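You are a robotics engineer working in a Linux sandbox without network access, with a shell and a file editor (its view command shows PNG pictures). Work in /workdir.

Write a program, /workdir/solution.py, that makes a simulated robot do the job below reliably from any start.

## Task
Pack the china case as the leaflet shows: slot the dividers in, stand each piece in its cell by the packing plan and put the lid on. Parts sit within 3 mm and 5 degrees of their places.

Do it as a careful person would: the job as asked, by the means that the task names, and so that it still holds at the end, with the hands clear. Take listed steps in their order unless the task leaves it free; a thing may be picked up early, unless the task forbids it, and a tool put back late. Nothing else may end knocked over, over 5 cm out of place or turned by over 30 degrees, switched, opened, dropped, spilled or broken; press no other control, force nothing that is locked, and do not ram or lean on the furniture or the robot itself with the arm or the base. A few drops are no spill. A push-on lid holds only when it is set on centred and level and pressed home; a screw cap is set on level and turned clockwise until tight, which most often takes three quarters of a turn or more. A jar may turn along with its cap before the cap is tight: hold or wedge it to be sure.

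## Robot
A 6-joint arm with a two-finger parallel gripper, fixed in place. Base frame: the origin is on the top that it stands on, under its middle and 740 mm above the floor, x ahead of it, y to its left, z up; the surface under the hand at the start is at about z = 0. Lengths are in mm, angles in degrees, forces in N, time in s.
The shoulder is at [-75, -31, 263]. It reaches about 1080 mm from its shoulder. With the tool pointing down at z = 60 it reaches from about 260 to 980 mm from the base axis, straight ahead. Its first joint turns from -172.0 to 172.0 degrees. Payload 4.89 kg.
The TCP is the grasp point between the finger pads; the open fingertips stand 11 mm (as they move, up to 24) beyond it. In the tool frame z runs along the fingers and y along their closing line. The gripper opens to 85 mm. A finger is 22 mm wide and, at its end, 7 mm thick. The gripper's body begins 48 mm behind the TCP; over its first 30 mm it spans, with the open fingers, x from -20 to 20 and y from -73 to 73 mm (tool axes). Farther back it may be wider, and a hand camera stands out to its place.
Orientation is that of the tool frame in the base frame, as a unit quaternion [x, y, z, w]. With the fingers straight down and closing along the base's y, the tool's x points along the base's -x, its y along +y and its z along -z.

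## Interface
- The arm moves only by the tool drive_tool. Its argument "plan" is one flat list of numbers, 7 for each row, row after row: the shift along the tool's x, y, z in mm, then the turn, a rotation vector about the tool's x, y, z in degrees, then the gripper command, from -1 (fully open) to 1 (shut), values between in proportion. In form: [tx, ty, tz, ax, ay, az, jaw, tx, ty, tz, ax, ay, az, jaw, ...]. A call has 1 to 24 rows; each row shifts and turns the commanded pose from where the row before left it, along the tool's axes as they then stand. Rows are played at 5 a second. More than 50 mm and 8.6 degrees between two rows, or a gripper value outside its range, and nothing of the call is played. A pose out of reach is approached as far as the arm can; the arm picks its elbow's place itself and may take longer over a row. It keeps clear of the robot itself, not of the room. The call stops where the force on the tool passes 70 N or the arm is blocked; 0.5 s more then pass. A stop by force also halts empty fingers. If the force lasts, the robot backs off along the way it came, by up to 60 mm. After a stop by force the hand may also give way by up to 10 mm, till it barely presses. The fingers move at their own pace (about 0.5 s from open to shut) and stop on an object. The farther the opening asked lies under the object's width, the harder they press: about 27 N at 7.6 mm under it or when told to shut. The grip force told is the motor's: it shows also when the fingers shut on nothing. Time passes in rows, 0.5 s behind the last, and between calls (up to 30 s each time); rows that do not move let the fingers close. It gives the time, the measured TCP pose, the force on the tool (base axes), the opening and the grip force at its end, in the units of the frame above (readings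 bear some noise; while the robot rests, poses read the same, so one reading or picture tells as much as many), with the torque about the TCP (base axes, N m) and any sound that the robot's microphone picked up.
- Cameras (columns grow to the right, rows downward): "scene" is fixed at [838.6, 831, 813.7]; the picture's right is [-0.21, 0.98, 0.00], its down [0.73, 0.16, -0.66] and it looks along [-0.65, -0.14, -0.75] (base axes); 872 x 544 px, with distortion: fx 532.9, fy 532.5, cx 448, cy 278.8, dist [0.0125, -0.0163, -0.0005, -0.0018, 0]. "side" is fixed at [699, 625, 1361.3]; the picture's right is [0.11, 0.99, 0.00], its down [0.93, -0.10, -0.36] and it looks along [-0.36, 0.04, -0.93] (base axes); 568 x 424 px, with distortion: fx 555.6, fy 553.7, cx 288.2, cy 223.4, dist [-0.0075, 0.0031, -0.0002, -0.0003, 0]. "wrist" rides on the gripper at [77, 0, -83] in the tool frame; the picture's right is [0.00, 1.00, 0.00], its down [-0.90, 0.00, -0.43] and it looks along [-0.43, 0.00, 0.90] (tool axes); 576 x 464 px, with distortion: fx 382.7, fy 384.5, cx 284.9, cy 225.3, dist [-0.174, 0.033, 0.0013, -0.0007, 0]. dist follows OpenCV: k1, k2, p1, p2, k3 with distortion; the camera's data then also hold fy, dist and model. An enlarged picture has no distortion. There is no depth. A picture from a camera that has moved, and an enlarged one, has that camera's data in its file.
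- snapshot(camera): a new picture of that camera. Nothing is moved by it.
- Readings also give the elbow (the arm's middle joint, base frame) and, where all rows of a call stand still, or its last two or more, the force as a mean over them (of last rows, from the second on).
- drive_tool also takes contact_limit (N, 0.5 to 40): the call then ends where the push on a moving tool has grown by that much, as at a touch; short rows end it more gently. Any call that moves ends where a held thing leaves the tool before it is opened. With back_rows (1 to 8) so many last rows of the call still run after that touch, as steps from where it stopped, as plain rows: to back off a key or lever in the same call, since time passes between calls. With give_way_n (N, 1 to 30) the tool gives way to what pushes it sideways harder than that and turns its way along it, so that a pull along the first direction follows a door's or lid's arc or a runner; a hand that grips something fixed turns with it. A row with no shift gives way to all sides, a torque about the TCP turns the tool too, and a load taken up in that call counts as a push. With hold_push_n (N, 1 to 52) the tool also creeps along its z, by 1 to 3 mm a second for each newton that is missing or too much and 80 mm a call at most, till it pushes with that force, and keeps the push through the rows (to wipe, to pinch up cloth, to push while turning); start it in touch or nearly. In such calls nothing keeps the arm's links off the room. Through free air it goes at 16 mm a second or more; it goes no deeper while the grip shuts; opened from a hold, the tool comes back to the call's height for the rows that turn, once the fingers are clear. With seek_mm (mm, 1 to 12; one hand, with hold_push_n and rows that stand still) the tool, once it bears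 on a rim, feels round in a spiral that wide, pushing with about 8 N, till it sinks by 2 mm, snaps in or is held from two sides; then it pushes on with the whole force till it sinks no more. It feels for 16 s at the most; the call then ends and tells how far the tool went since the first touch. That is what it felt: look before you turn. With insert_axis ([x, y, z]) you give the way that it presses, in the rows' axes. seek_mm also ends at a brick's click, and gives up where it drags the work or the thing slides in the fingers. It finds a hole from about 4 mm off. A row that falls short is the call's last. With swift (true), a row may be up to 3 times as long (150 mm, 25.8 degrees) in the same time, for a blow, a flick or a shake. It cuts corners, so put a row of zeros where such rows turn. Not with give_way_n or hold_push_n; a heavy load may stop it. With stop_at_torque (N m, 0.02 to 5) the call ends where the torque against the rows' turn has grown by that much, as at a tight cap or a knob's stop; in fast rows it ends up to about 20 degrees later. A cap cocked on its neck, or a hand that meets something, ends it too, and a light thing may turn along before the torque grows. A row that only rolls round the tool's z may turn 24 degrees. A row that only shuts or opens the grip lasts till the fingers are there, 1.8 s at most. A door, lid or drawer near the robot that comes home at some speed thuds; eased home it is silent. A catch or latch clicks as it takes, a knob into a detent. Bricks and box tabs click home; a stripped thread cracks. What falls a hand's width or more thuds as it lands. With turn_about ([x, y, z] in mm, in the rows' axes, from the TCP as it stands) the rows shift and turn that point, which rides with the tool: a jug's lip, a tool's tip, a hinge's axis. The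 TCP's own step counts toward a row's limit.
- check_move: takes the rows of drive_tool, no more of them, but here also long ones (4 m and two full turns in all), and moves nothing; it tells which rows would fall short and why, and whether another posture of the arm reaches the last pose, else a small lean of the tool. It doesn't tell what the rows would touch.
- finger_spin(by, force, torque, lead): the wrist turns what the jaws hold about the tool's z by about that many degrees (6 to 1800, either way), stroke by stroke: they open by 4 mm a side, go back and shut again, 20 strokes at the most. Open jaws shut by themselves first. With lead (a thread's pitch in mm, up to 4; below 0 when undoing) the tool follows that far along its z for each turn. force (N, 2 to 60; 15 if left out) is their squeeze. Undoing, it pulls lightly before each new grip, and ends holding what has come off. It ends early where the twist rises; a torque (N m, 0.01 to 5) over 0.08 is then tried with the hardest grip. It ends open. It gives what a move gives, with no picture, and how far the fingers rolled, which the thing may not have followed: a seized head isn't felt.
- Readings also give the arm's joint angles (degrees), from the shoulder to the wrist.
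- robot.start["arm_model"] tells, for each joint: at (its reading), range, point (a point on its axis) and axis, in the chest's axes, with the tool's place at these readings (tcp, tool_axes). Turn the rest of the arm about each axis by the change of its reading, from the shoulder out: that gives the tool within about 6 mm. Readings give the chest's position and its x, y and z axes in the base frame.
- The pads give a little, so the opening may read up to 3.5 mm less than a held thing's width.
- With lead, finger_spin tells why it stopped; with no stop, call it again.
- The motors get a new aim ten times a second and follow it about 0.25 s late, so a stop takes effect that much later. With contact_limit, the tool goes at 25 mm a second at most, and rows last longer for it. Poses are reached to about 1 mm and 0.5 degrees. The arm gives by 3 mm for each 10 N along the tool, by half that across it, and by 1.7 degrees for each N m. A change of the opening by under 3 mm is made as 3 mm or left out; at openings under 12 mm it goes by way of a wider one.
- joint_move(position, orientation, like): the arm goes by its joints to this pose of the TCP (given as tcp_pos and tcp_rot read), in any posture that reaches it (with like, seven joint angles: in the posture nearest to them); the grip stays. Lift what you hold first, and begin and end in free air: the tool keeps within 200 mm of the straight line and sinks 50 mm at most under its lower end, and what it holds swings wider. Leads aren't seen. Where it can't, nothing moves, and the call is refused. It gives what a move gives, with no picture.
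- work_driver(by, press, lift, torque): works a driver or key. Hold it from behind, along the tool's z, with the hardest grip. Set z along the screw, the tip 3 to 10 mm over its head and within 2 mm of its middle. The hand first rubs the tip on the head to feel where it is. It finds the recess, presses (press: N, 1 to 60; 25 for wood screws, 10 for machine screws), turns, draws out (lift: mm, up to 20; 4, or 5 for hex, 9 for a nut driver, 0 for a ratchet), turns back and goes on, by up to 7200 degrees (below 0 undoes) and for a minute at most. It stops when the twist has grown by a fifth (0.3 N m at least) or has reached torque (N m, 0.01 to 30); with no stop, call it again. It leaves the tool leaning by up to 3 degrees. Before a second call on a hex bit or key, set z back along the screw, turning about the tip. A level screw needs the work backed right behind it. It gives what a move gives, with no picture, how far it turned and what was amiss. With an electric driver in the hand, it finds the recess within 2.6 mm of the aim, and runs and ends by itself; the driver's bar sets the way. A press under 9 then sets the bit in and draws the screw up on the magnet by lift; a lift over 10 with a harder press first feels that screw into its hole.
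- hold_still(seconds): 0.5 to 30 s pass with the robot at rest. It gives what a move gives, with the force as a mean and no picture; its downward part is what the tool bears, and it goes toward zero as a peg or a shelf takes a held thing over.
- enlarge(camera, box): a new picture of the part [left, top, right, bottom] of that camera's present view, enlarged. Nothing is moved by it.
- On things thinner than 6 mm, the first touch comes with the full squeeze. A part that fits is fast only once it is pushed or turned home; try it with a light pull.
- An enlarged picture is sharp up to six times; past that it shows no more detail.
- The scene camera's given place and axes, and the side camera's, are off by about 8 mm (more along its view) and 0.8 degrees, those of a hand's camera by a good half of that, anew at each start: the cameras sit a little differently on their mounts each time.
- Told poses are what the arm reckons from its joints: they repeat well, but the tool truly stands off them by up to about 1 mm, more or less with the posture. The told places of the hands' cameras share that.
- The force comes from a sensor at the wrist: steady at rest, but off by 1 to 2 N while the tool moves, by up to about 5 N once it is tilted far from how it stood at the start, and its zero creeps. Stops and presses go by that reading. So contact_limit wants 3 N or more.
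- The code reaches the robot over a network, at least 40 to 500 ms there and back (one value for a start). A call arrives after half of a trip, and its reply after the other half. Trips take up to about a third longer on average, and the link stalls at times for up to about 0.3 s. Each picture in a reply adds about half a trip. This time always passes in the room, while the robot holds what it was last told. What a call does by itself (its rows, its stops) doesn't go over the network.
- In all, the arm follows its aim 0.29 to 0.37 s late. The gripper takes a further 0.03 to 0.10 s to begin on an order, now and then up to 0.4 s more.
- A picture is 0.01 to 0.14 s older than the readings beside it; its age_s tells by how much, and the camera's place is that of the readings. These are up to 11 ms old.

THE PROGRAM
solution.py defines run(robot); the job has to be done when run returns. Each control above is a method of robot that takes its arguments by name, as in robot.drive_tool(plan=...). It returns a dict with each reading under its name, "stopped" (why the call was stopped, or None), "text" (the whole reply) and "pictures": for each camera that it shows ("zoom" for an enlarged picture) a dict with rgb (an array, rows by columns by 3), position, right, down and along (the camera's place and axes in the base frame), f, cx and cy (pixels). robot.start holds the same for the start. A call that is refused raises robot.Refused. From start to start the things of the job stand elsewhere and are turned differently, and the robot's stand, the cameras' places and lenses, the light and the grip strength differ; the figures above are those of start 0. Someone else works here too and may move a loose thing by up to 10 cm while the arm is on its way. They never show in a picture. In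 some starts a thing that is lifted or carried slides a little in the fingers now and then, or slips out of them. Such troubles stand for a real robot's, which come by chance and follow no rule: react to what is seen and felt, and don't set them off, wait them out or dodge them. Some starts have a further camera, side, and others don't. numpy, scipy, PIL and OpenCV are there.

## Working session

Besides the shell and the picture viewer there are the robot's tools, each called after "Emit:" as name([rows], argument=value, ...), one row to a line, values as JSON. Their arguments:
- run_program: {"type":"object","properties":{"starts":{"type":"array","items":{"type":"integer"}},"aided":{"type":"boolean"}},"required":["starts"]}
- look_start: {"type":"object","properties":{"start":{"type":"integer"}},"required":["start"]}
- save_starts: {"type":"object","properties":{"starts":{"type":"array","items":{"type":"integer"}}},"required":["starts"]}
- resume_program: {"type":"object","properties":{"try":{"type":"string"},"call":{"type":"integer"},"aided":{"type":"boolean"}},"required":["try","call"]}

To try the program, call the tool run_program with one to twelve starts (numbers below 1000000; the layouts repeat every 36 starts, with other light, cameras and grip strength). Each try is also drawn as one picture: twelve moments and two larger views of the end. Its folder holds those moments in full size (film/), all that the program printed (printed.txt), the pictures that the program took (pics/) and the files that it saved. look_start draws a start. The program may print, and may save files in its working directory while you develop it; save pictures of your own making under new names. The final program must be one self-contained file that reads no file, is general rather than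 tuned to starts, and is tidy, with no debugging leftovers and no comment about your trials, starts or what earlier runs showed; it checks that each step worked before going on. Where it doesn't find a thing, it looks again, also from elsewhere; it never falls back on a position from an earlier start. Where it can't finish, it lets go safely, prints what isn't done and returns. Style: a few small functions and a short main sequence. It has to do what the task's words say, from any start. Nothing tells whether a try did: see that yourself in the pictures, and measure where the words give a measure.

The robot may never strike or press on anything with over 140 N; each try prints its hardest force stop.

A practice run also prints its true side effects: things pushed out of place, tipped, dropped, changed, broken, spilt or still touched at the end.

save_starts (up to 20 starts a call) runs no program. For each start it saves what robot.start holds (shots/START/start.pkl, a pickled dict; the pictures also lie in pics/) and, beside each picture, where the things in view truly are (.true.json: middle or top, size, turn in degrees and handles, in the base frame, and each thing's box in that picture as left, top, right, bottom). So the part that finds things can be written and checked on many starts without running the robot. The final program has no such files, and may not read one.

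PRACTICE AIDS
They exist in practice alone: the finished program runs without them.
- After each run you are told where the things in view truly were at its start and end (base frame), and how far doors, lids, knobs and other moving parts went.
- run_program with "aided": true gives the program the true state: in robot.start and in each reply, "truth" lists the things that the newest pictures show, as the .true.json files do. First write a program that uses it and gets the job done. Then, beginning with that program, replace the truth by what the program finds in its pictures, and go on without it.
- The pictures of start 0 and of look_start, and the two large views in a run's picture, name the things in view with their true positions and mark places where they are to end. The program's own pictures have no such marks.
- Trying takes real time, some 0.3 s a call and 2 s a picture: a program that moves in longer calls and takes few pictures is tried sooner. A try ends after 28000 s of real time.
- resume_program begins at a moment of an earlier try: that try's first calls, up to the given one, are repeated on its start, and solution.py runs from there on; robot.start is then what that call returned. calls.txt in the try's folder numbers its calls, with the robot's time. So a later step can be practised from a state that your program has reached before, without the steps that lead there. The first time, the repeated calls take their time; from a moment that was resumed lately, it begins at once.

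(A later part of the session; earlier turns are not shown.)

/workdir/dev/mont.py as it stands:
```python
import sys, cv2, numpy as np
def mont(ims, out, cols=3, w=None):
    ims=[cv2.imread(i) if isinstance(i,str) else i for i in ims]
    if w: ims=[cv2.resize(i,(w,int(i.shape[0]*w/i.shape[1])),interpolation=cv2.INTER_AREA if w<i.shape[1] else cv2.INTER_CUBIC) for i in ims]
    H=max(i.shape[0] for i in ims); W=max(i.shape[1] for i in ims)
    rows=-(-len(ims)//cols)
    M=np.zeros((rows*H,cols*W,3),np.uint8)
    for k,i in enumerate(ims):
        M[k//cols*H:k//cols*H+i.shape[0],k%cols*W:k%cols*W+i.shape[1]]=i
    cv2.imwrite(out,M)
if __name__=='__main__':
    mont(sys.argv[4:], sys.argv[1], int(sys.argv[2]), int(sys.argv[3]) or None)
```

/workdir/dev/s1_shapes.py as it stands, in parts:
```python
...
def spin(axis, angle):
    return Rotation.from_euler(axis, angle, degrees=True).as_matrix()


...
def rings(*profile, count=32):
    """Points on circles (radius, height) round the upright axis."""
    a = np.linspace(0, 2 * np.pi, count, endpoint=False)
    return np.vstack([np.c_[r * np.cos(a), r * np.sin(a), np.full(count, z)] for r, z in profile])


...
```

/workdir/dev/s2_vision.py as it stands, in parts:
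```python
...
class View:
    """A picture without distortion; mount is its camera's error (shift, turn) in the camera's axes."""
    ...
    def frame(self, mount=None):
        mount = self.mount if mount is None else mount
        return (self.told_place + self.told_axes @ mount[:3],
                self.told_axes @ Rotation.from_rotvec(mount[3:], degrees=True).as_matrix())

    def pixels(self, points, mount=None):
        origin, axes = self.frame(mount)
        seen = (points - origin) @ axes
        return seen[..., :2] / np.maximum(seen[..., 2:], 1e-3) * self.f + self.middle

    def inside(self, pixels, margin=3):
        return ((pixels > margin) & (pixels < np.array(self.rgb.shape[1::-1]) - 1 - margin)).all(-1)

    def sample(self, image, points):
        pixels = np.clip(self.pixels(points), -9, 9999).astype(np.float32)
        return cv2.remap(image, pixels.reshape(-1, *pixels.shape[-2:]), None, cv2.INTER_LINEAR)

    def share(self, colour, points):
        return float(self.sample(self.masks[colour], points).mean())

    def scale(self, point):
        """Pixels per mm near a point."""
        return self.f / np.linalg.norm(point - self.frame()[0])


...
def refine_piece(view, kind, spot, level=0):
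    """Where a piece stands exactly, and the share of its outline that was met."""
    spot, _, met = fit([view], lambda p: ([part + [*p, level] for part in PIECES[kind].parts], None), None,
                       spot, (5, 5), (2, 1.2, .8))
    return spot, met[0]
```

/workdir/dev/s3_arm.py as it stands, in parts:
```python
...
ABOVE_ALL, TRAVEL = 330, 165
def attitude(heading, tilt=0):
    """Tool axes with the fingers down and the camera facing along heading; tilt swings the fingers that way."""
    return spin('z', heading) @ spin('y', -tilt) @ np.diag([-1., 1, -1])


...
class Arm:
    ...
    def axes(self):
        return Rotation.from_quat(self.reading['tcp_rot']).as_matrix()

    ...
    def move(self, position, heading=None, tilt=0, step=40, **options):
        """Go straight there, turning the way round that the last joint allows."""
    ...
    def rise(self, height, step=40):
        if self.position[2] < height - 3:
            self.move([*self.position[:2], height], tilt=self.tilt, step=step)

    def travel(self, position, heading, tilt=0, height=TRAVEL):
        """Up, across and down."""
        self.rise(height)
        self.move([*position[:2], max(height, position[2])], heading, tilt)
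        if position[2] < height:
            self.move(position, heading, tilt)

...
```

View /workdir/v/a.png

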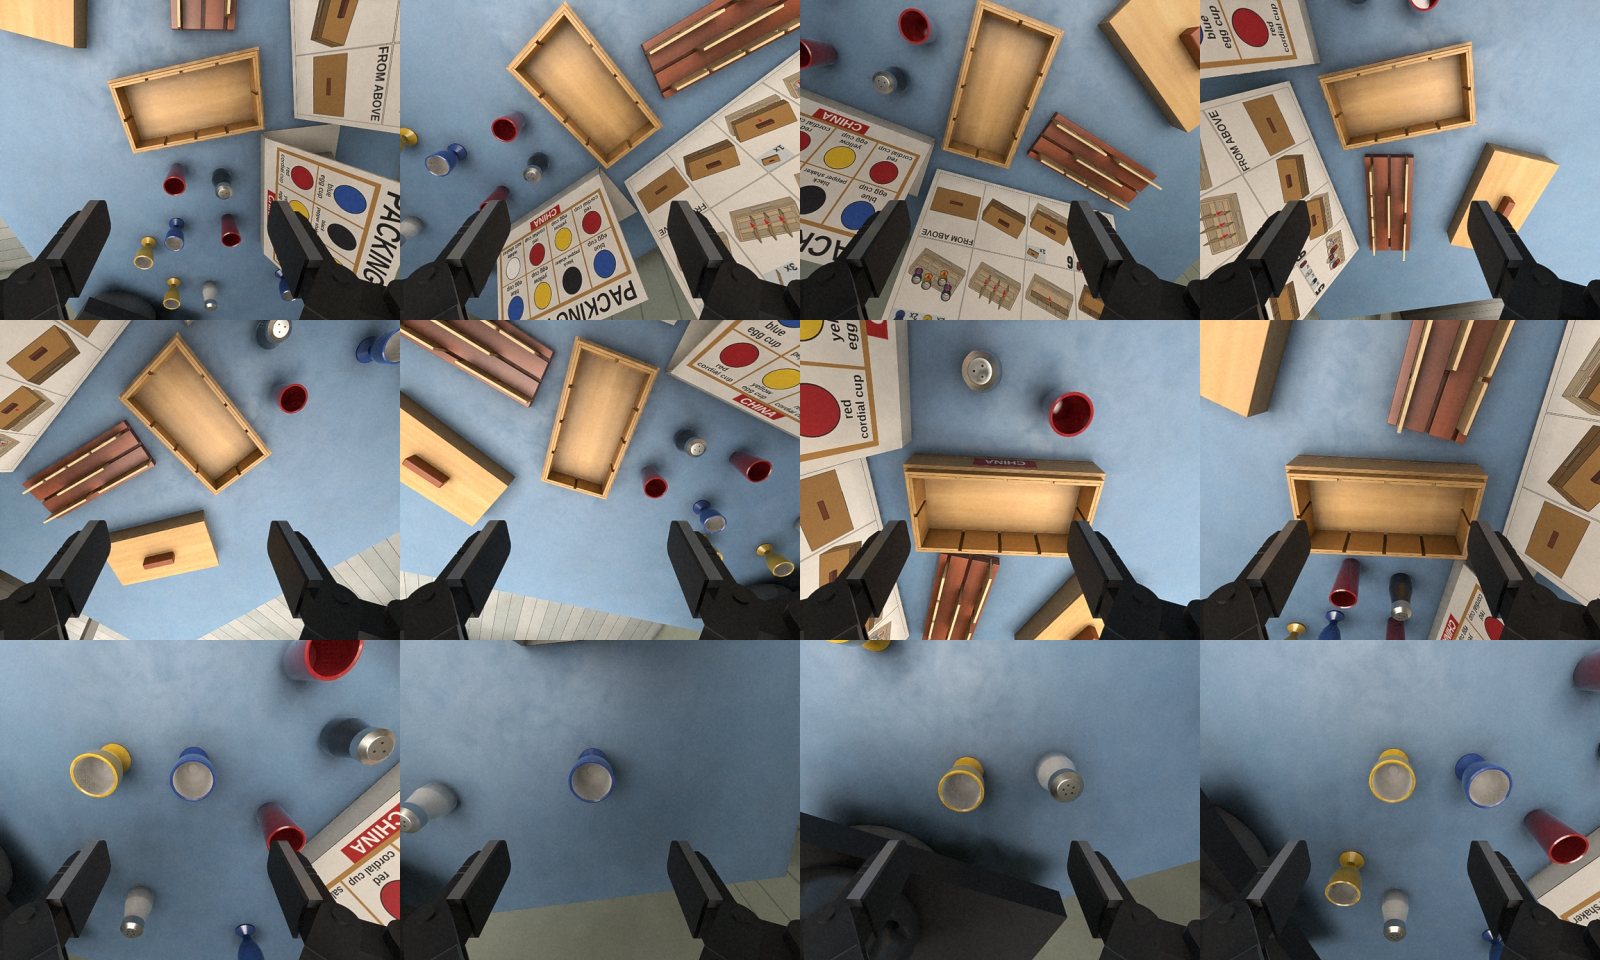

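```bash
cd /workdir && cat > dev/t_salt.py <<'E'
import sys,time,pickle,glob; sys.path.insert(0,'dev')
from mont import *
exec(open('dev/s1_shapes.py').read()+open('dev/s2_vision.py').read())
ims=[]
for f in sorted(glob.glob('runs/008*/log.pkl')):
    s=int(f.split('start')[1].split('/')[0]); L=pickle.load(open(f,'rb'))
    T={t['name']:t['centre'] for p in L['pics'] for t in p['truth'] if 'shaker' in t['name']}
    for name in sorted(T):
        foot=np.array([*T[name][:2],0]); row=[]; out=[]
        for p in L['pics']:
            v=View(p['pic'],L['mount']); c=v.pixels(foot+[0,0,35])
            if not v.inside(c,25): continue
            r=int(45*v.scale(foot)); im=cv2.getRectSubPix(p['pic']['rgb'][...,::-1].copy(),(2*r,2*r),tuple(map(float,c)))
            row.append(cv2.resize(im,(120,120),interpolation=cv2.INTER_CUBIC))
        ims+= (row+[np.zeros((120,120,3),np.uint8)]*12)[:12]
mont(ims,'v/a.png',12)
E
python3 dev/t_salt.py
```

```text
(no output)
```

View /workdir/v/a.png

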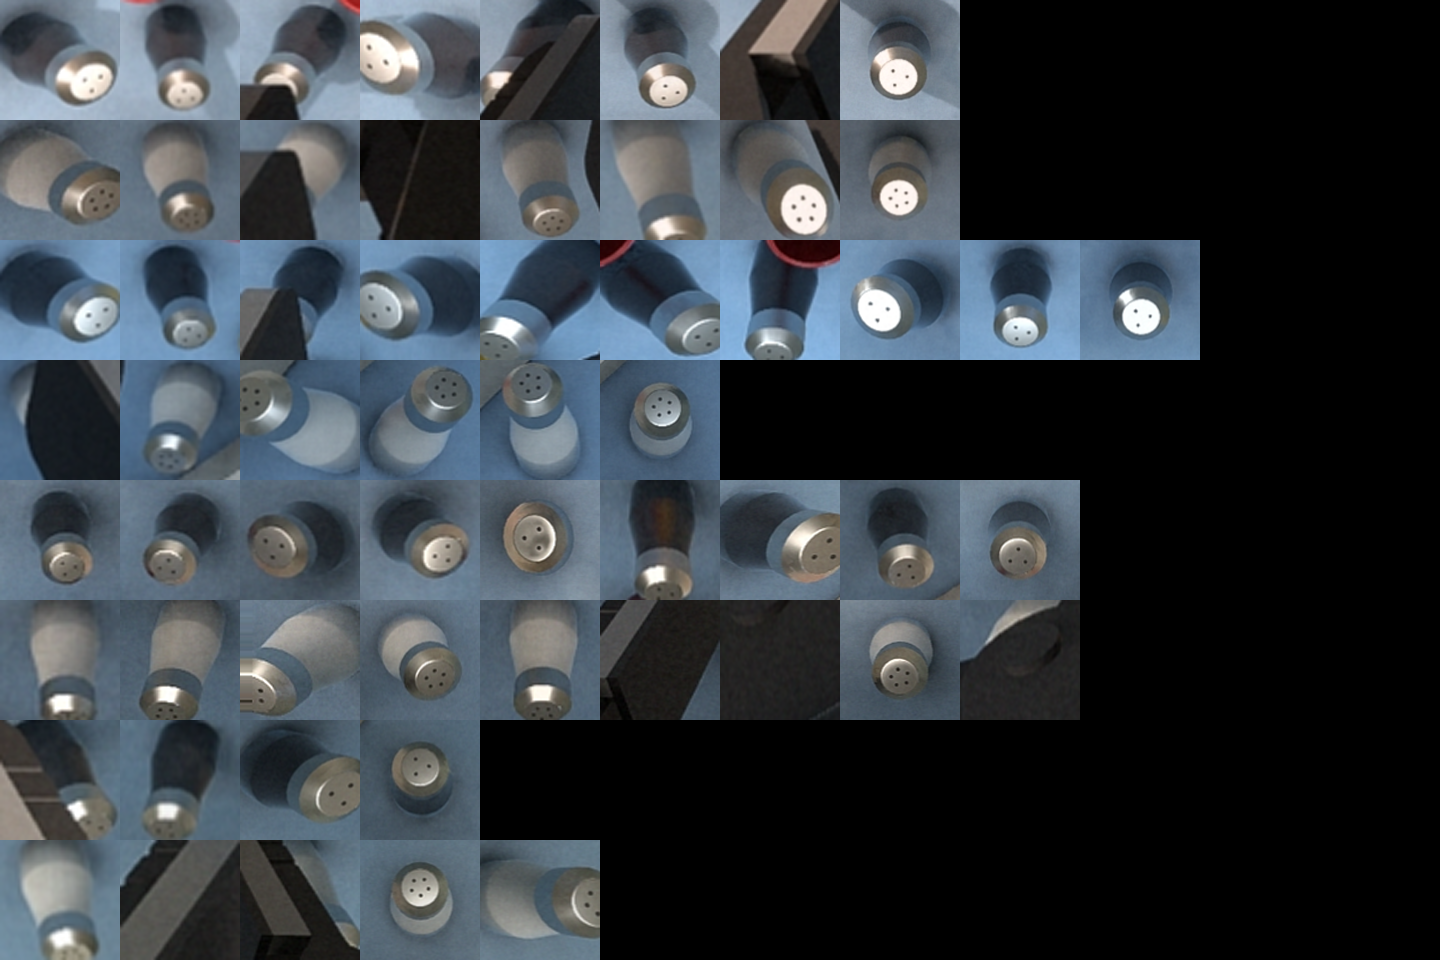

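```bash
cd /workdir && cat > dev/t_salt.py <<'E'
import sys,time,pickle,glob; sys.path.insert(0,'dev')
exec(open('dev/s1_shapes.py').read()+open('dev/s2_vision.py').read())
for f in sorted(glob.glob('runs/008*/log.pkl')):
    s=int(f.split('start')[1].split('/')[0]); L=pickle.load(open(f,'rb'))
    T={t['name']:t['centre'] for p in L['pics'] for t in p['truth'] if 'shaker' in t['name']}
    for name in sorted(T):
        foot=np.array([*T[name][:2],0]); out=[]
        for p in L['pics']:
            view=View(p['pic'],L['mount']); c=view.pixels(foot+[0,0,35])
            if not view.inside(c,25): continue
            q,met=refine_piece(view,'dark',foot[:2]); q,met=refine_piece(view,'dark',q)
            if met<.6: continue
            ft=np.array([*q,0])
            towards = view.frame()[0] - ft
            front = spin('z', np.degrees(np.arctan2(towards[1], towards[0])))
            flank = rings((20.5,10),(21, 20), (21, 30)); flank = flank[(flank[:, 0] > 14)] @ front.T + ft
            near=rings((30,20),(36,20),(44,20))+ft
            body=np.median(view.sample(view.rgb,flank)[...,0]); t=view.sample(view.rgb,near)[0]; m=view.sample(view.masks['table'],near)[0]>.5
            ref=np.percentile(t[m,0],20) if m.sum()>5 else np.nan
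            ang=np.degrees(np.arctan2(np.hypot(*towards[:2]),towards[2]))
            out.append(f"{ang:.0f}:{np.log((body+8)/(ref+8)):.2f}/{view.share('white',flank):.1f}")
        print(s,name[:4],' '.join(out))
E
python3 dev/t_salt.py
```

```text
1 pepp 35:-0.81/0.0 40:-0.58/0.0 39:-0.48/0.1 33:-0.45/0.0 33:-0.75/0.0 17:-0.60/0.0
1 salt 39:0.26/0.8 43:0.30/1.0 44:0.22/0.9 24:-0.04/0.8 17:-0.03/0.7
12 pepp 35:-0.95/0.0 39:-0.93/0.0 32:-0.85/0.0 51:-0.49/0.0 46:-0.87/0.0 52:-0.80/0.0 21:-0.82/0.0 33:-0.96/0.0 16:-0.68/0.0
12 salt 45:0.58/1.0 38:0.60/1.0 33:0.46/1.0 32:0.60/1.0 12:0.28/0.8
22 pepp 32:-0.68/0.0 31:-0.66/0.0 24:-0.59/0.0 26:-0.69/0.0 3:-0.05/0.0 52:-0.44/0.0 33:-0.74/0.0 34:-0.73/0.0 17:-0.42/0.0
22 salt 56:0.42/0.9 51:0.45/1.0 23:0.63/0.9 50:0.46/1.0 17:0.46/0.7
25 pepp 51:-0.55/0.0 31:-0.74/0.0 11:-0.49/0.0
25 salt 53:0.44/0.9 11:0.28/0.9
```

```bash
cd /workdir && python3 - <<'E'
import sys,pickle; sys.path.insert(0,'dev')
from mont import *
exec(open('dev/s1_shapes.py').read()+open('dev/s2_vision.py').read())
D=pickle.load(open('dev/scenes.pkl','rb'))
ims=[]
for s in (0,1,16,22,12,25,36,52,58):
    pic,m,tr=D[s]; v=View(pic,np.array(m)); im=pic['rgb'][...,::-1].copy()
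    im=cv2.resize(im,None,fx=2,fy=2,interpolation=cv2.INTER_CUBIC)
    for z in (100,):
        P=v.pixels(np.array([[60+a,b,z] for a,b in ((-150,-150),(150,-150),(150,150),(-150,150))],float))*2
        cv2.polylines(im,[P.astype(np.int32)],True,(0,255,0),1)
    c=v.pixels(np.array([60,0,60.]))*2
    ims.append(cv2.getRectSubPix(im,(520,380),tuple(map(float,c))))
mont(ims,'v/a.png',3)
E
```

```text
(no output)
```

View /workdir/v/a.png

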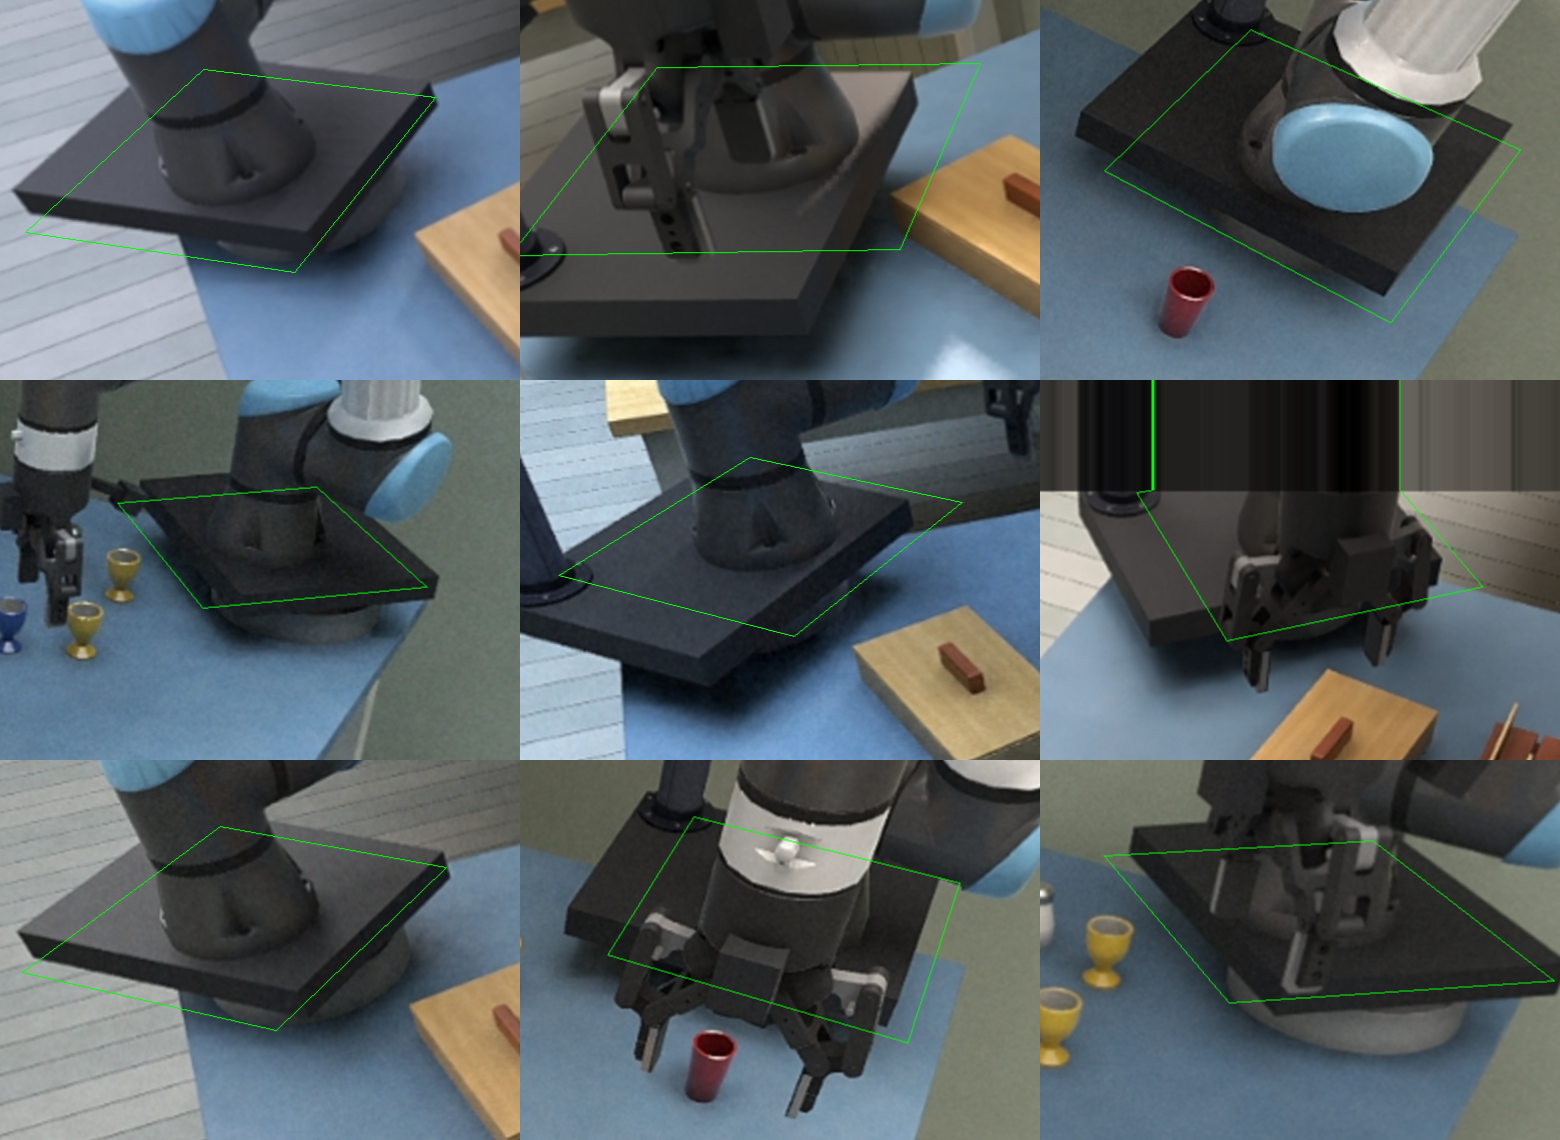

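```bash
cd /workdir && python3 - <<'E'
import sys,pickle; sys.path.insert(0,'dev')
exec(open('dev/s1_shapes.py').read()+open('dev/s2_vision.py').read())
D=pickle.load(open('dev/scenes.pkl','rb'))
pts={0:(0,[(17,188),(305,231),(430,84)]),1:(1,[(797,298),(913,72)]),16:(2,[(1080,113),(1397,268),(1512,122)]),22:(3,[(143,478),(245,592),(437,577)]),12:(4,[(706,658),(908,500)])}
for s,(k,ps) in pts.items():
    pic,m,tr=D[s]; v=View(pic,np.array(m)); c=v.pixels(np.array([60,0,60.]))*2
    o,A=v.frame(); out=[]
    for p in ps:
        q=(np.array(p)-[k%3*520,k//3*380]-[259.5,189.5]+c)/2
        d=A@np.r_[(q-v.middle)/v.f,1]; out.append(np.round((o+d*(100-o[2])/d[2])[:2]))
    print(s,out)
import json,glob
# nearest things to the plate, and to the cards
rows=[]
for s in range(26):
    pic,m,tr=D[s]
    for t in tr:
        x,y=t['centre'][:2]; d=np.hypot(max(abs(x)-170,0),max(abs(y)-170,0))
        if d<130 and 'rack' not in t['name']: rows.append((round(d),s,t['name'],x,y))
print(sorted(rows)[:20])
E
```

```text
0 [array([ 150., -210.]), array([152., 127.]), array([-114.,  131.])]
1 [array([ 149., -209.]), array([151., 135.])]
16 [array([ 152., -217.]), array([143., 126.]), array([-126.,  127.])]
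22 [array([ 144., -224.]), array([142., 121.]), array([-117.,  128.])]
12 [array([ 157., -213.]), array([149., 132.])]
[(59, 22, 'egg cup', 229.0, -64.0), (80, 16, 'cordial cup', 250.0, -17.0), (94, 2, 'china case lid', 264.0, -170.0), (94, 21, 'china case lid', 264.0, -98.0), (102, 22, 'salt shaker', 272.0, -158.0), (106, 16, 'egg cup', 188.0, -274.0), (110, 11, 'china case lid', 280.0, -21.0), (114, 1, 'china case lid', 284.0, -14.0), (120, 20, 'china case lid', 290.0, -50.0), (121, 19, 'china case lid', 291.0, -37.0), (123, 9, 'china case lid', 293.0, -27.0)]
```

```bash
cd /workdir && cat > dev/x_settle.py <<'E'


def run(robot):
    arm = Arm(robot); arm.rise(ABOVE_ALL); out = open('log.txt', 'w')
    P = np.array([560., -200, 200]); arm.travel(P, -50)
    def row(r, n=1, **k):
        arm.reading = robot.drive_tool(plan=[*r, -1] * n, **k)
    for name, r in (('yaw', [0, 0, 0, 0, 0, -.1]), ('y', [0, .2, 0, 0, 0, 0]), ('x', [.2, 0, 0, 0, 0, 0])):
        p0, A0, h0 = arm.position, arm.axes, arm.heading; s = []
        for sign in [1] * 10 + [-1] * 14 + [1] * 4:
            row(np.array(r) * sign); d = A0.T @ (arm.position - p0)
            s.append('%.2f' % (arm.heading - h0) if name == 'yaw' else '%.1f' % d['xy'.index(name)])
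        print(name, ' '.join(s), file=out)
    rng = np.random.default_rng(0)
    for k in range(6):
        T = P + [*rng.uniform(-120, 120, 2), 0]; h = rng.uniform(-120, 60); arm.move(T + [0, 0, 30], h); s = []
        for dz in (25, 20, 15, 10, 5, 0):
            arm.move(T + [0, 0, dz], h); e = arm.axes.T @ (arm.position - T - [0, 0, dz]); r = Rotation.from_matrix(attitude(h).T @ arm.axes).as_rotvec(degrees=True)
            s.append('(%.1f %.1f %.1f|%.1f %.1f %.2f)' % (*e, *r))
        print('down', ' '.join(s), file=out)
    print(arm.reading['text'], file=out)
    p = robot.enlarge(camera='wrist', box=[0, 0, 576, 464])['pictures']['zoom']; print(p['position'], p['right'], p['down'], file=out)
    out.close()
E
cat dev/s1_shapes.py dev/s2_vision.py dev/s3_arm.py dev/x_settle.py > solution.py
```

```text
(no output)
```

Emit:
run_program(starts=[1])

```text
start 1: the program ran to its end; ended at 152 s after 128 calls; force stops 0; side effects: none; picture: runs/009_start1/film.png
truly, at the start (base frame, mm): china case middle [542.0, -221.0, 25.0], turned -48.0 degrees; long divider middle [542.0, 48.0, 26.0], turned -50.0 degrees; short divider middle [441.0, 60.0, 26.0], turned -50.0 degrees; short divider middle [535.0, -52.0, 26.0], turned -50.0 degrees; short divider middle [515.0, 26.0, 26.0], turned -50.0 degrees; egg cup middle [663.0, -111.0, 31.0], turned -85.0 degrees; egg cup middle [642.0, -519.0, 31.0], turned -30.0 degrees; egg cup middle [766.0, -291.0, 31.0], turned 85.0 degrees; egg cup middle [752.0, -150.0, 31.0], turned -65.0 degrees; cordial cup middle [479.0, -379.0, 32.0], turned -37.0 degrees; cordial cup middle [913.0, -406.0, 32.0], turned -143.0 degrees; salt shaker middle [750.0, -460.0, 33.0], turned 139.0 degrees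; pepper shaker middle [445.0, -469.0, 33.0], turned -177.0 degrees; china case lid middle [284.0, -14.0, 33.0], turned -41.0 degrees
truly, at the end (base frame, mm): china case middle [542.0, -221.0, 25.0], turned -48.0 degrees; long divider middle [542.0, 48.0, 26.0], turned -50.0 degrees; short divider middle [441.0, 60.0, 26.0], turned -50.0 degrees; short divider middle [535.0, -52.0, 26.0], turned -50.0 degrees; short divider middle [515.0, 26.0, 26.0], turned -50.0 degrees; egg cup middle [663.0, -111.0, 31.0], turned -85.0 degrees; egg cup middle [642.0, -519.0, 31.0], turned -30.0 degrees; egg cup middle [766.0, -291.0, 31.0], turned 85.0 degrees; egg cup middle [752.0, -150.0, 31.0], turned -65.0 degrees; cordial cup middle [479.0, -379.0, 32.0], turned -37.0 degrees; cordial cup middle [913.0, -406.0, 32.0], turned -143.0 degrees; salt shaker middle [750.0, -460.0, 33.0], turned 139.0 degrees; pepper shaker middle [445.0, -469.0, 33.0], turned -177.0 degrees; china case lid middle [284.0, -14.0, 33.0], turned -41.0 degrees; divider rack middle [515.0, 26.0, 9.0], turned -50.0 degrees; leaflet middle [645.0, 199.0, 133.0], turned -49.0 degrees
```

```bash
cd /workdir && cat $(ls -td runs/*/ | head -1)log.txt
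```

```text
yaw 0.00 0.00 0.00 0.51 0.51 0.51 0.51 0.51 0.92 0.92 0.92 0.92 0.51 0.41 0.41 0.41 0.41 0.00 0.00 0.00 0.00 0.00 -0.51 -0.51 -0.51 -0.51 0.00 0.00
y 0.1 0.0 0.0 0.1 0.0 1.1 1.0 1.0 1.0 1.7 1.7 1.7 1.2 1.3 1.3 1.2 1.3 1.2 -0.6 -0.4 -0.4 -0.4 -0.4 -0.4 -0.4 -0.4 -0.5 -0.4
x 0.0 0.0 0.0 0.8 0.8 0.7 1.6 1.7 1.7 2.3 2.3 2.3 1.7 1.8 1.8 0.5 0.6 0.6 0.6 0.6 0.1 -0.6 -0.7 -0.7 -0.7 -0.7 -0.7 -0.2
down (1.0 0.6 0.6|0.2 -0.0 -0.20) (-0.7 -0.2 -0.4|-0.3 0.2 0.38) (-0.5 0.1 -0.2|0.2 -0.0 -0.04) (0.5 -0.5 0.0|0.2 -0.0 -0.04) (0.3 0.8 -0.1|-0.4 -0.3 -0.13) (-0.3 0.0 0.1|-0.1 0.3 -0.20)
down (-0.0 0.6 -0.7|0.2 -0.2 0.25) (0.6 -0.5 0.4|-0.1 0.2 -0.22) (0.3 0.5 -0.1|0.1 0.0 0.25) (-0.7 -0.4 0.1|0.0 0.0 0.14) (0.0 0.5 0.6|0.0 0.0 -0.37) (0.0 -1.1 -0.4|0.0 0.0 0.14)
down (0.3 -0.5 -0.2|-0.2 0.0 -0.13) (-0.1 -0.5 0.0|0.3 -0.2 0.00) (0.5 0.7 0.3|-0.0 0.5 -0.13) (-0.7 -0.2 -0.0|-0.2 0.0 0.45) (0.7 0.2 0.3|0.3 -0.2 -0.13) (-0.3 0.5 -0.6|-0.2 0.0 0.00)
down (-0.5 0.3 -0.4|-0.0 0.3 -0.08) (0.3 -0.1 0.4|-0.0 0.3 -0.08) (0.2 -0.0 0.1|0.2 -0.6 -0.08) (0.2 -0.0 0.1|-0.0 0.3 -0.18) (-0.2 -0.3 -0.4|-0.2 -0.1 0.39) (0.1 -0.1 -0.1|-0.0 0.3 -0.08)
down (-0.2 0.4 0.3|-0.2 0.1 0.09) (-0.1 -0.8 0.1|-0.1 0.1 -0.25) (-0.0 0.5 -0.3|0.2 -0.1 0.09) (0.4 -0.2 0.2|0.1 -0.1 0.09) (-0.9 -0.3 0.1|0.1 -0.1 -0.03) (0.1 -0.2 -0.5|-0.3 0.2 -0.03)
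down (0.6 0.0 -0.7|-0.3 0.1 -0.05) (-0.5 -0.4 -0.5|0.1 -0.0 -0.05) (-0.3 0.7 0.5|0.1 -0.0 -0.05) (0.4 -0.7 -0.6|-0.3 0.1 -0.05) (-0.3 0.7 0.7|0.1 -0.0 -0.05) (0.3 -0.5 -0.1|0.1 -0.0 -0.05)
clock: 151.4
tcp_pos: [481.7, -113.2, 200.1]
tcp_rot: [0.195, 0.981, -0.001, 0.0]
ft_force: [0.4, -0.3, -0.2]
ft_torque: [0.04, 0.06, 0.01]
opening: 85.3
grip_force: 0.1
joint angles: [-32.8, 1.4, 0.0, 127.5, 128.9, 90.1, -10.3]
elbow: [72.3, 0.1, 688.1]
joints allow a turn about the tool's z of: [180.0, -160.0]
chest position: [0.0, -0.1, 263.1]
chest axes: [[1.0, 0.0, 0.0], [0.0, 1.0, 0.0], [0.0, 0.0, 1.0]]
[410.3 -83.8 283.1] [ 0.3838  0.9234 -0.0017] [ 0.8335 -0.3456  0.4312]
```

```bash
cd /workdir && cat > dev/x_settle.py <<'E'


def run(robot):
    import pickle
    arm = Arm(robot); arm.rise(ABOVE_ALL); log = []
    P = np.array([560., -200, 200]); arm.travel(P, -50)
    def rows(tag, *rs, **k):
        arm.reading = robot.drive_tool(plan=[x for r in rs for x in (*r, -1)], **k)
        log.append((tag, rs, {n: arm.reading[n] for n in ('tcp_pos', 'tcp_rot', 'joint angles', 'clock')}))
    rng = np.random.default_rng(0)
    rows('start', [0] * 6)
    for k in range(30): rows('yaw', [0, 0, 0, 0, 0, rng.uniform(-3, 3)])
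    for k in range(20): rows('joltyaw', [0, 0, 0, 0, 0, 3], [0, 0, 0, 0, 0, -2.95])
    for k in range(20): rows('jolty', [0, 8, 0, 0, 0, 0], [0, -7.85, 0, 0, 0, 0])
    for k in range(8): rows('still', [0] * 6, [0] * 6)
    for k in range(50): rows('rand', [*rng.uniform(-12, 12, 3), *rng.uniform(-2, 2, 3)])
    for k in range(20): rows('guard', [0, 0, 0, 0, 0, .1], contact_limit=5)
    for k in range(20): rows('give', [0, 0, 0, 0, 0, .1], give_way_n=10)
    pickle.dump(log, open('log.pkl', 'wb'))
E
cat dev/s1_shapes.py dev/s2_vision.py dev/s3_arm.py dev/x_settle.py > solution.py
```

```text
(no output)
```

Emit:
run_program(starts=[1], aided=true)

```text
start 1: the program ran to its end; ended at 192 s after 170 calls; force stops 0; side effects: none; picture: runs/010_start1/film.png
truly, at the start (base frame, mm): china case middle [542.0, -221.0, 25.0], turned -48.0 degrees; long divider middle [542.0, 48.0, 26.0], turned -50.0 degrees; short divider middle [441.0, 60.0, 26.0], turned -50.0 degrees; short divider middle [535.0, -52.0, 26.0], turned -50.0 degrees; short divider middle [515.0, 26.0, 26.0], turned -50.0 degrees; egg cup middle [663.0, -111.0, 31.0], turned -85.0 degrees; egg cup middle [642.0, -519.0, 31.0], turned -30.0 degrees; egg cup middle [766.0, -291.0, 31.0], turned 85.0 degrees; egg cup middle [752.0, -150.0, 31.0], turned -65.0 degrees; cordial cup middle [479.0, -379.0, 32.0], turned -37.0 degrees; cordial cup middle [913.0, -406.0, 32.0], turned -143.0 degrees; salt shaker middle [750.0, -460.0, 33.0], turned 139.0 degrees; pepper shaker middle [445.0, -469.0, 33.0], turned -177.0 degrees; china case lid middle [284.0, -14.0, 33.0], turned -41.0 degrees
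truly, at the end (base frame, mm): china case middle [542.0, -221.0, 25.0], turned -48.0 degrees; long divider middle [542.0, 48.0, 26.0], turned -50.0 degrees; short divider middle [441.0, 60.0, 26.0], turned -50.0 degrees; short divider middle [535.0, -52.0, 26.0], turned -50.0 degrees; short divider middle [515.0, 26.0, 26.0], turned -50.0 degrees; egg cup middle [663.0, -111.0, 31.0], turned -85.0 degrees; egg cup middle [642.0, -519.0, 31.0], turned -30.0 degrees; egg cup middle [766.0, -291.0, 31.0], turned 85.0 degrees; egg cup middle [752.0, -150.0, 31.0], turned -65.0 degrees; cordial cup middle [479.0, -379.0, 32.0], turned -37.0 degrees; cordial cup middle [913.0, -406.0, 32.0], turned -143.0 degrees; salt shaker middle [750.0, -460.0, 33.0], turned 139.0 degrees; pepper shaker middle [445.0, -469.0, 33.0], turned -177.0 degrees; china case lid middle [284.0, -14.0, 33.0], turned -41.0 degrees; divider rack middle [515.0, 26.0, 9.0], turned -50.0 degrees; leaflet middle [645.0, 199.0, 133.0], turned -49.0 degrees
```

```bash
cd /workdir && python3 - <<'E'
import pickle,glob,numpy as np
from scipy.spatial.transform import Rotation as R
L=pickle.load(open(sorted(glob.glob('runs/*/log.pkl'))[-1],'rb'))
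np.set_printoptions(precision=2,suppress=True,linewidth=200)
Q=np.array([l[2]['joint angles'] for l in L])
for j in (0,1,3,4,5,6):
    q=np.unique(Q[:,j]); ps=np.arange(.21,.8,.0005); c=np.abs(np.exp(2j*np.pi*q[:,None]/ps).mean(0)); print(j,len(q),ps[c.argmax()].round(4),c.max().round(2))
for tag in ('yaw','joltyaw','guard','give'):
    print(tag,' '.join('%.1f'%l[2]['joint angles'][6] for l in L if l[0]==tag))
print('cmd',np.cumsum([l[1][0][5] for l in L if l[0]=='yaw']))
A=R.from_quat(L[0][2]['tcp_rot'])
for tag in ('jolty','still'):
    S=[l for l in L if l[0]==tag]; A=R.from_quat(S[0][2]['tcp_rot']).as_matrix()
    print(tag,' '.join('%.1f'%(A.T@(np.array(l[2]['tcp_pos'])-S[0][2]['tcp_pos']))[1] for l in S))
    for j in (0,1,3,4,5): print('  q',j,' '.join('%.1f'%l[2]['joint angles'][j] for l in S))
E
```

```text
0 50 0.226 0.28
1 40 0.357 0.25
3 47 0.655 0.24
4 45 0.7215 0.29
5 36 0.4375 0.23
6 94 0.452 0.2
yaw 14.7 13.5 10.6 7.9 9.4 11.9 12.4 13.9 14.4 17.1 18.6 16.0 18.1 15.4 16.4 14.9 16.9 16.9 15.8 15.4 12.7 10.4 11.4 12.2 12.8 12.2 15.0 18.1 19.1 20.1
joltyaw 20.2 20.1 20.2 20.5 20.6 20.6 20.7 20.7 20.8 20.8 20.8 20.8 20.9 20.9 21.0 21.0 20.9 21.1 21.0 21.1
guard 35.3 35.3 35.7 35.7 35.7 35.7 35.7 36.2 36.2 36.2 36.2 36.2 36.6 36.6 36.6 36.6 36.6 36.6 37.1 37.1
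give 37.1 37.1 37.7 37.6 37.6 37.6 38.1 38.0 38.0 38.0 38.0 38.5 38.5 38.5 38.5 38.5 39.0 39.0 39.0 39.0
cmd [ 0.82 -0.56 -3.31 -6.21 -4.33 -1.86 -1.22  0.16  0.42  3.03  4.93  1.94  4.09  1.29  2.67  0.72  2.9   3.15  1.95  1.48 -1.35 -3.6  -2.58 -1.7  -1.   -1.7   1.28  4.17  5.28  6.18]
jolty 0.0 -0.1 -0.1 0.6 0.2 1.1 0.8 1.3 1.5 1.9 1.7 1.6 1.9 2.4 2.4 2.5 3.3 3.2 3.5 3.0
  q 0 -36.2 -36.2 -36.2 -36.1 -36.2 -36.1 -36.1 -36.1 -36.1 -36.0 -36.0 -36.1 -36.0 -35.9 -35.9 -35.9 -35.9 -35.9 -35.8 -35.9
  q 1 14.5 14.4 14.5 14.5 14.5 14.5 14.5 14.6 14.5 14.6 14.5 14.6 14.6 14.6 14.6 14.6 14.7 14.7 14.7 14.7
  q 3 112.1 112.2 112.1 112.1 112.0 112.0 112.1 111.9 112.0 111.9 112.0 111.9 111.9 111.8 111.9 111.9 111.8 111.8 111.8 111.8
  q 4 126.9 126.9 126.8 126.8 126.8 126.8 126.8 126.8 126.8 126.8 126.8 126.8 126.8 126.8 126.8 126.8 126.8 126.8 126.8 126.8
  q 5 89.9 89.9 89.9 89.9 89.9 89.9 89.9 89.9 89.9 89.9 89.9 89.9 89.9 89.9 89.9 89.9 89.9 89.9 89.9 89.9
still 0.0 0.0 0.1 0.0 0.1 0.0 0.1 0.0
  q 0 -35.9 -35.9 -35.9 -35.9 -35.9 -35.9 -35.9 -35.9
  q 1 14.7 14.7 14.7 14.7 14.7 14.7 14.7 14.7
  q 3 111.8 111.8 111.8 111.8 111.8 111.8 111.8 111.8
  q 4 126.8 126.8 126.8 126.8 126.8 126.8 126.8 126.8
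  q 5 90.0 90.0 90.0 90.0 90.0 90.0 90.0 90.0
```

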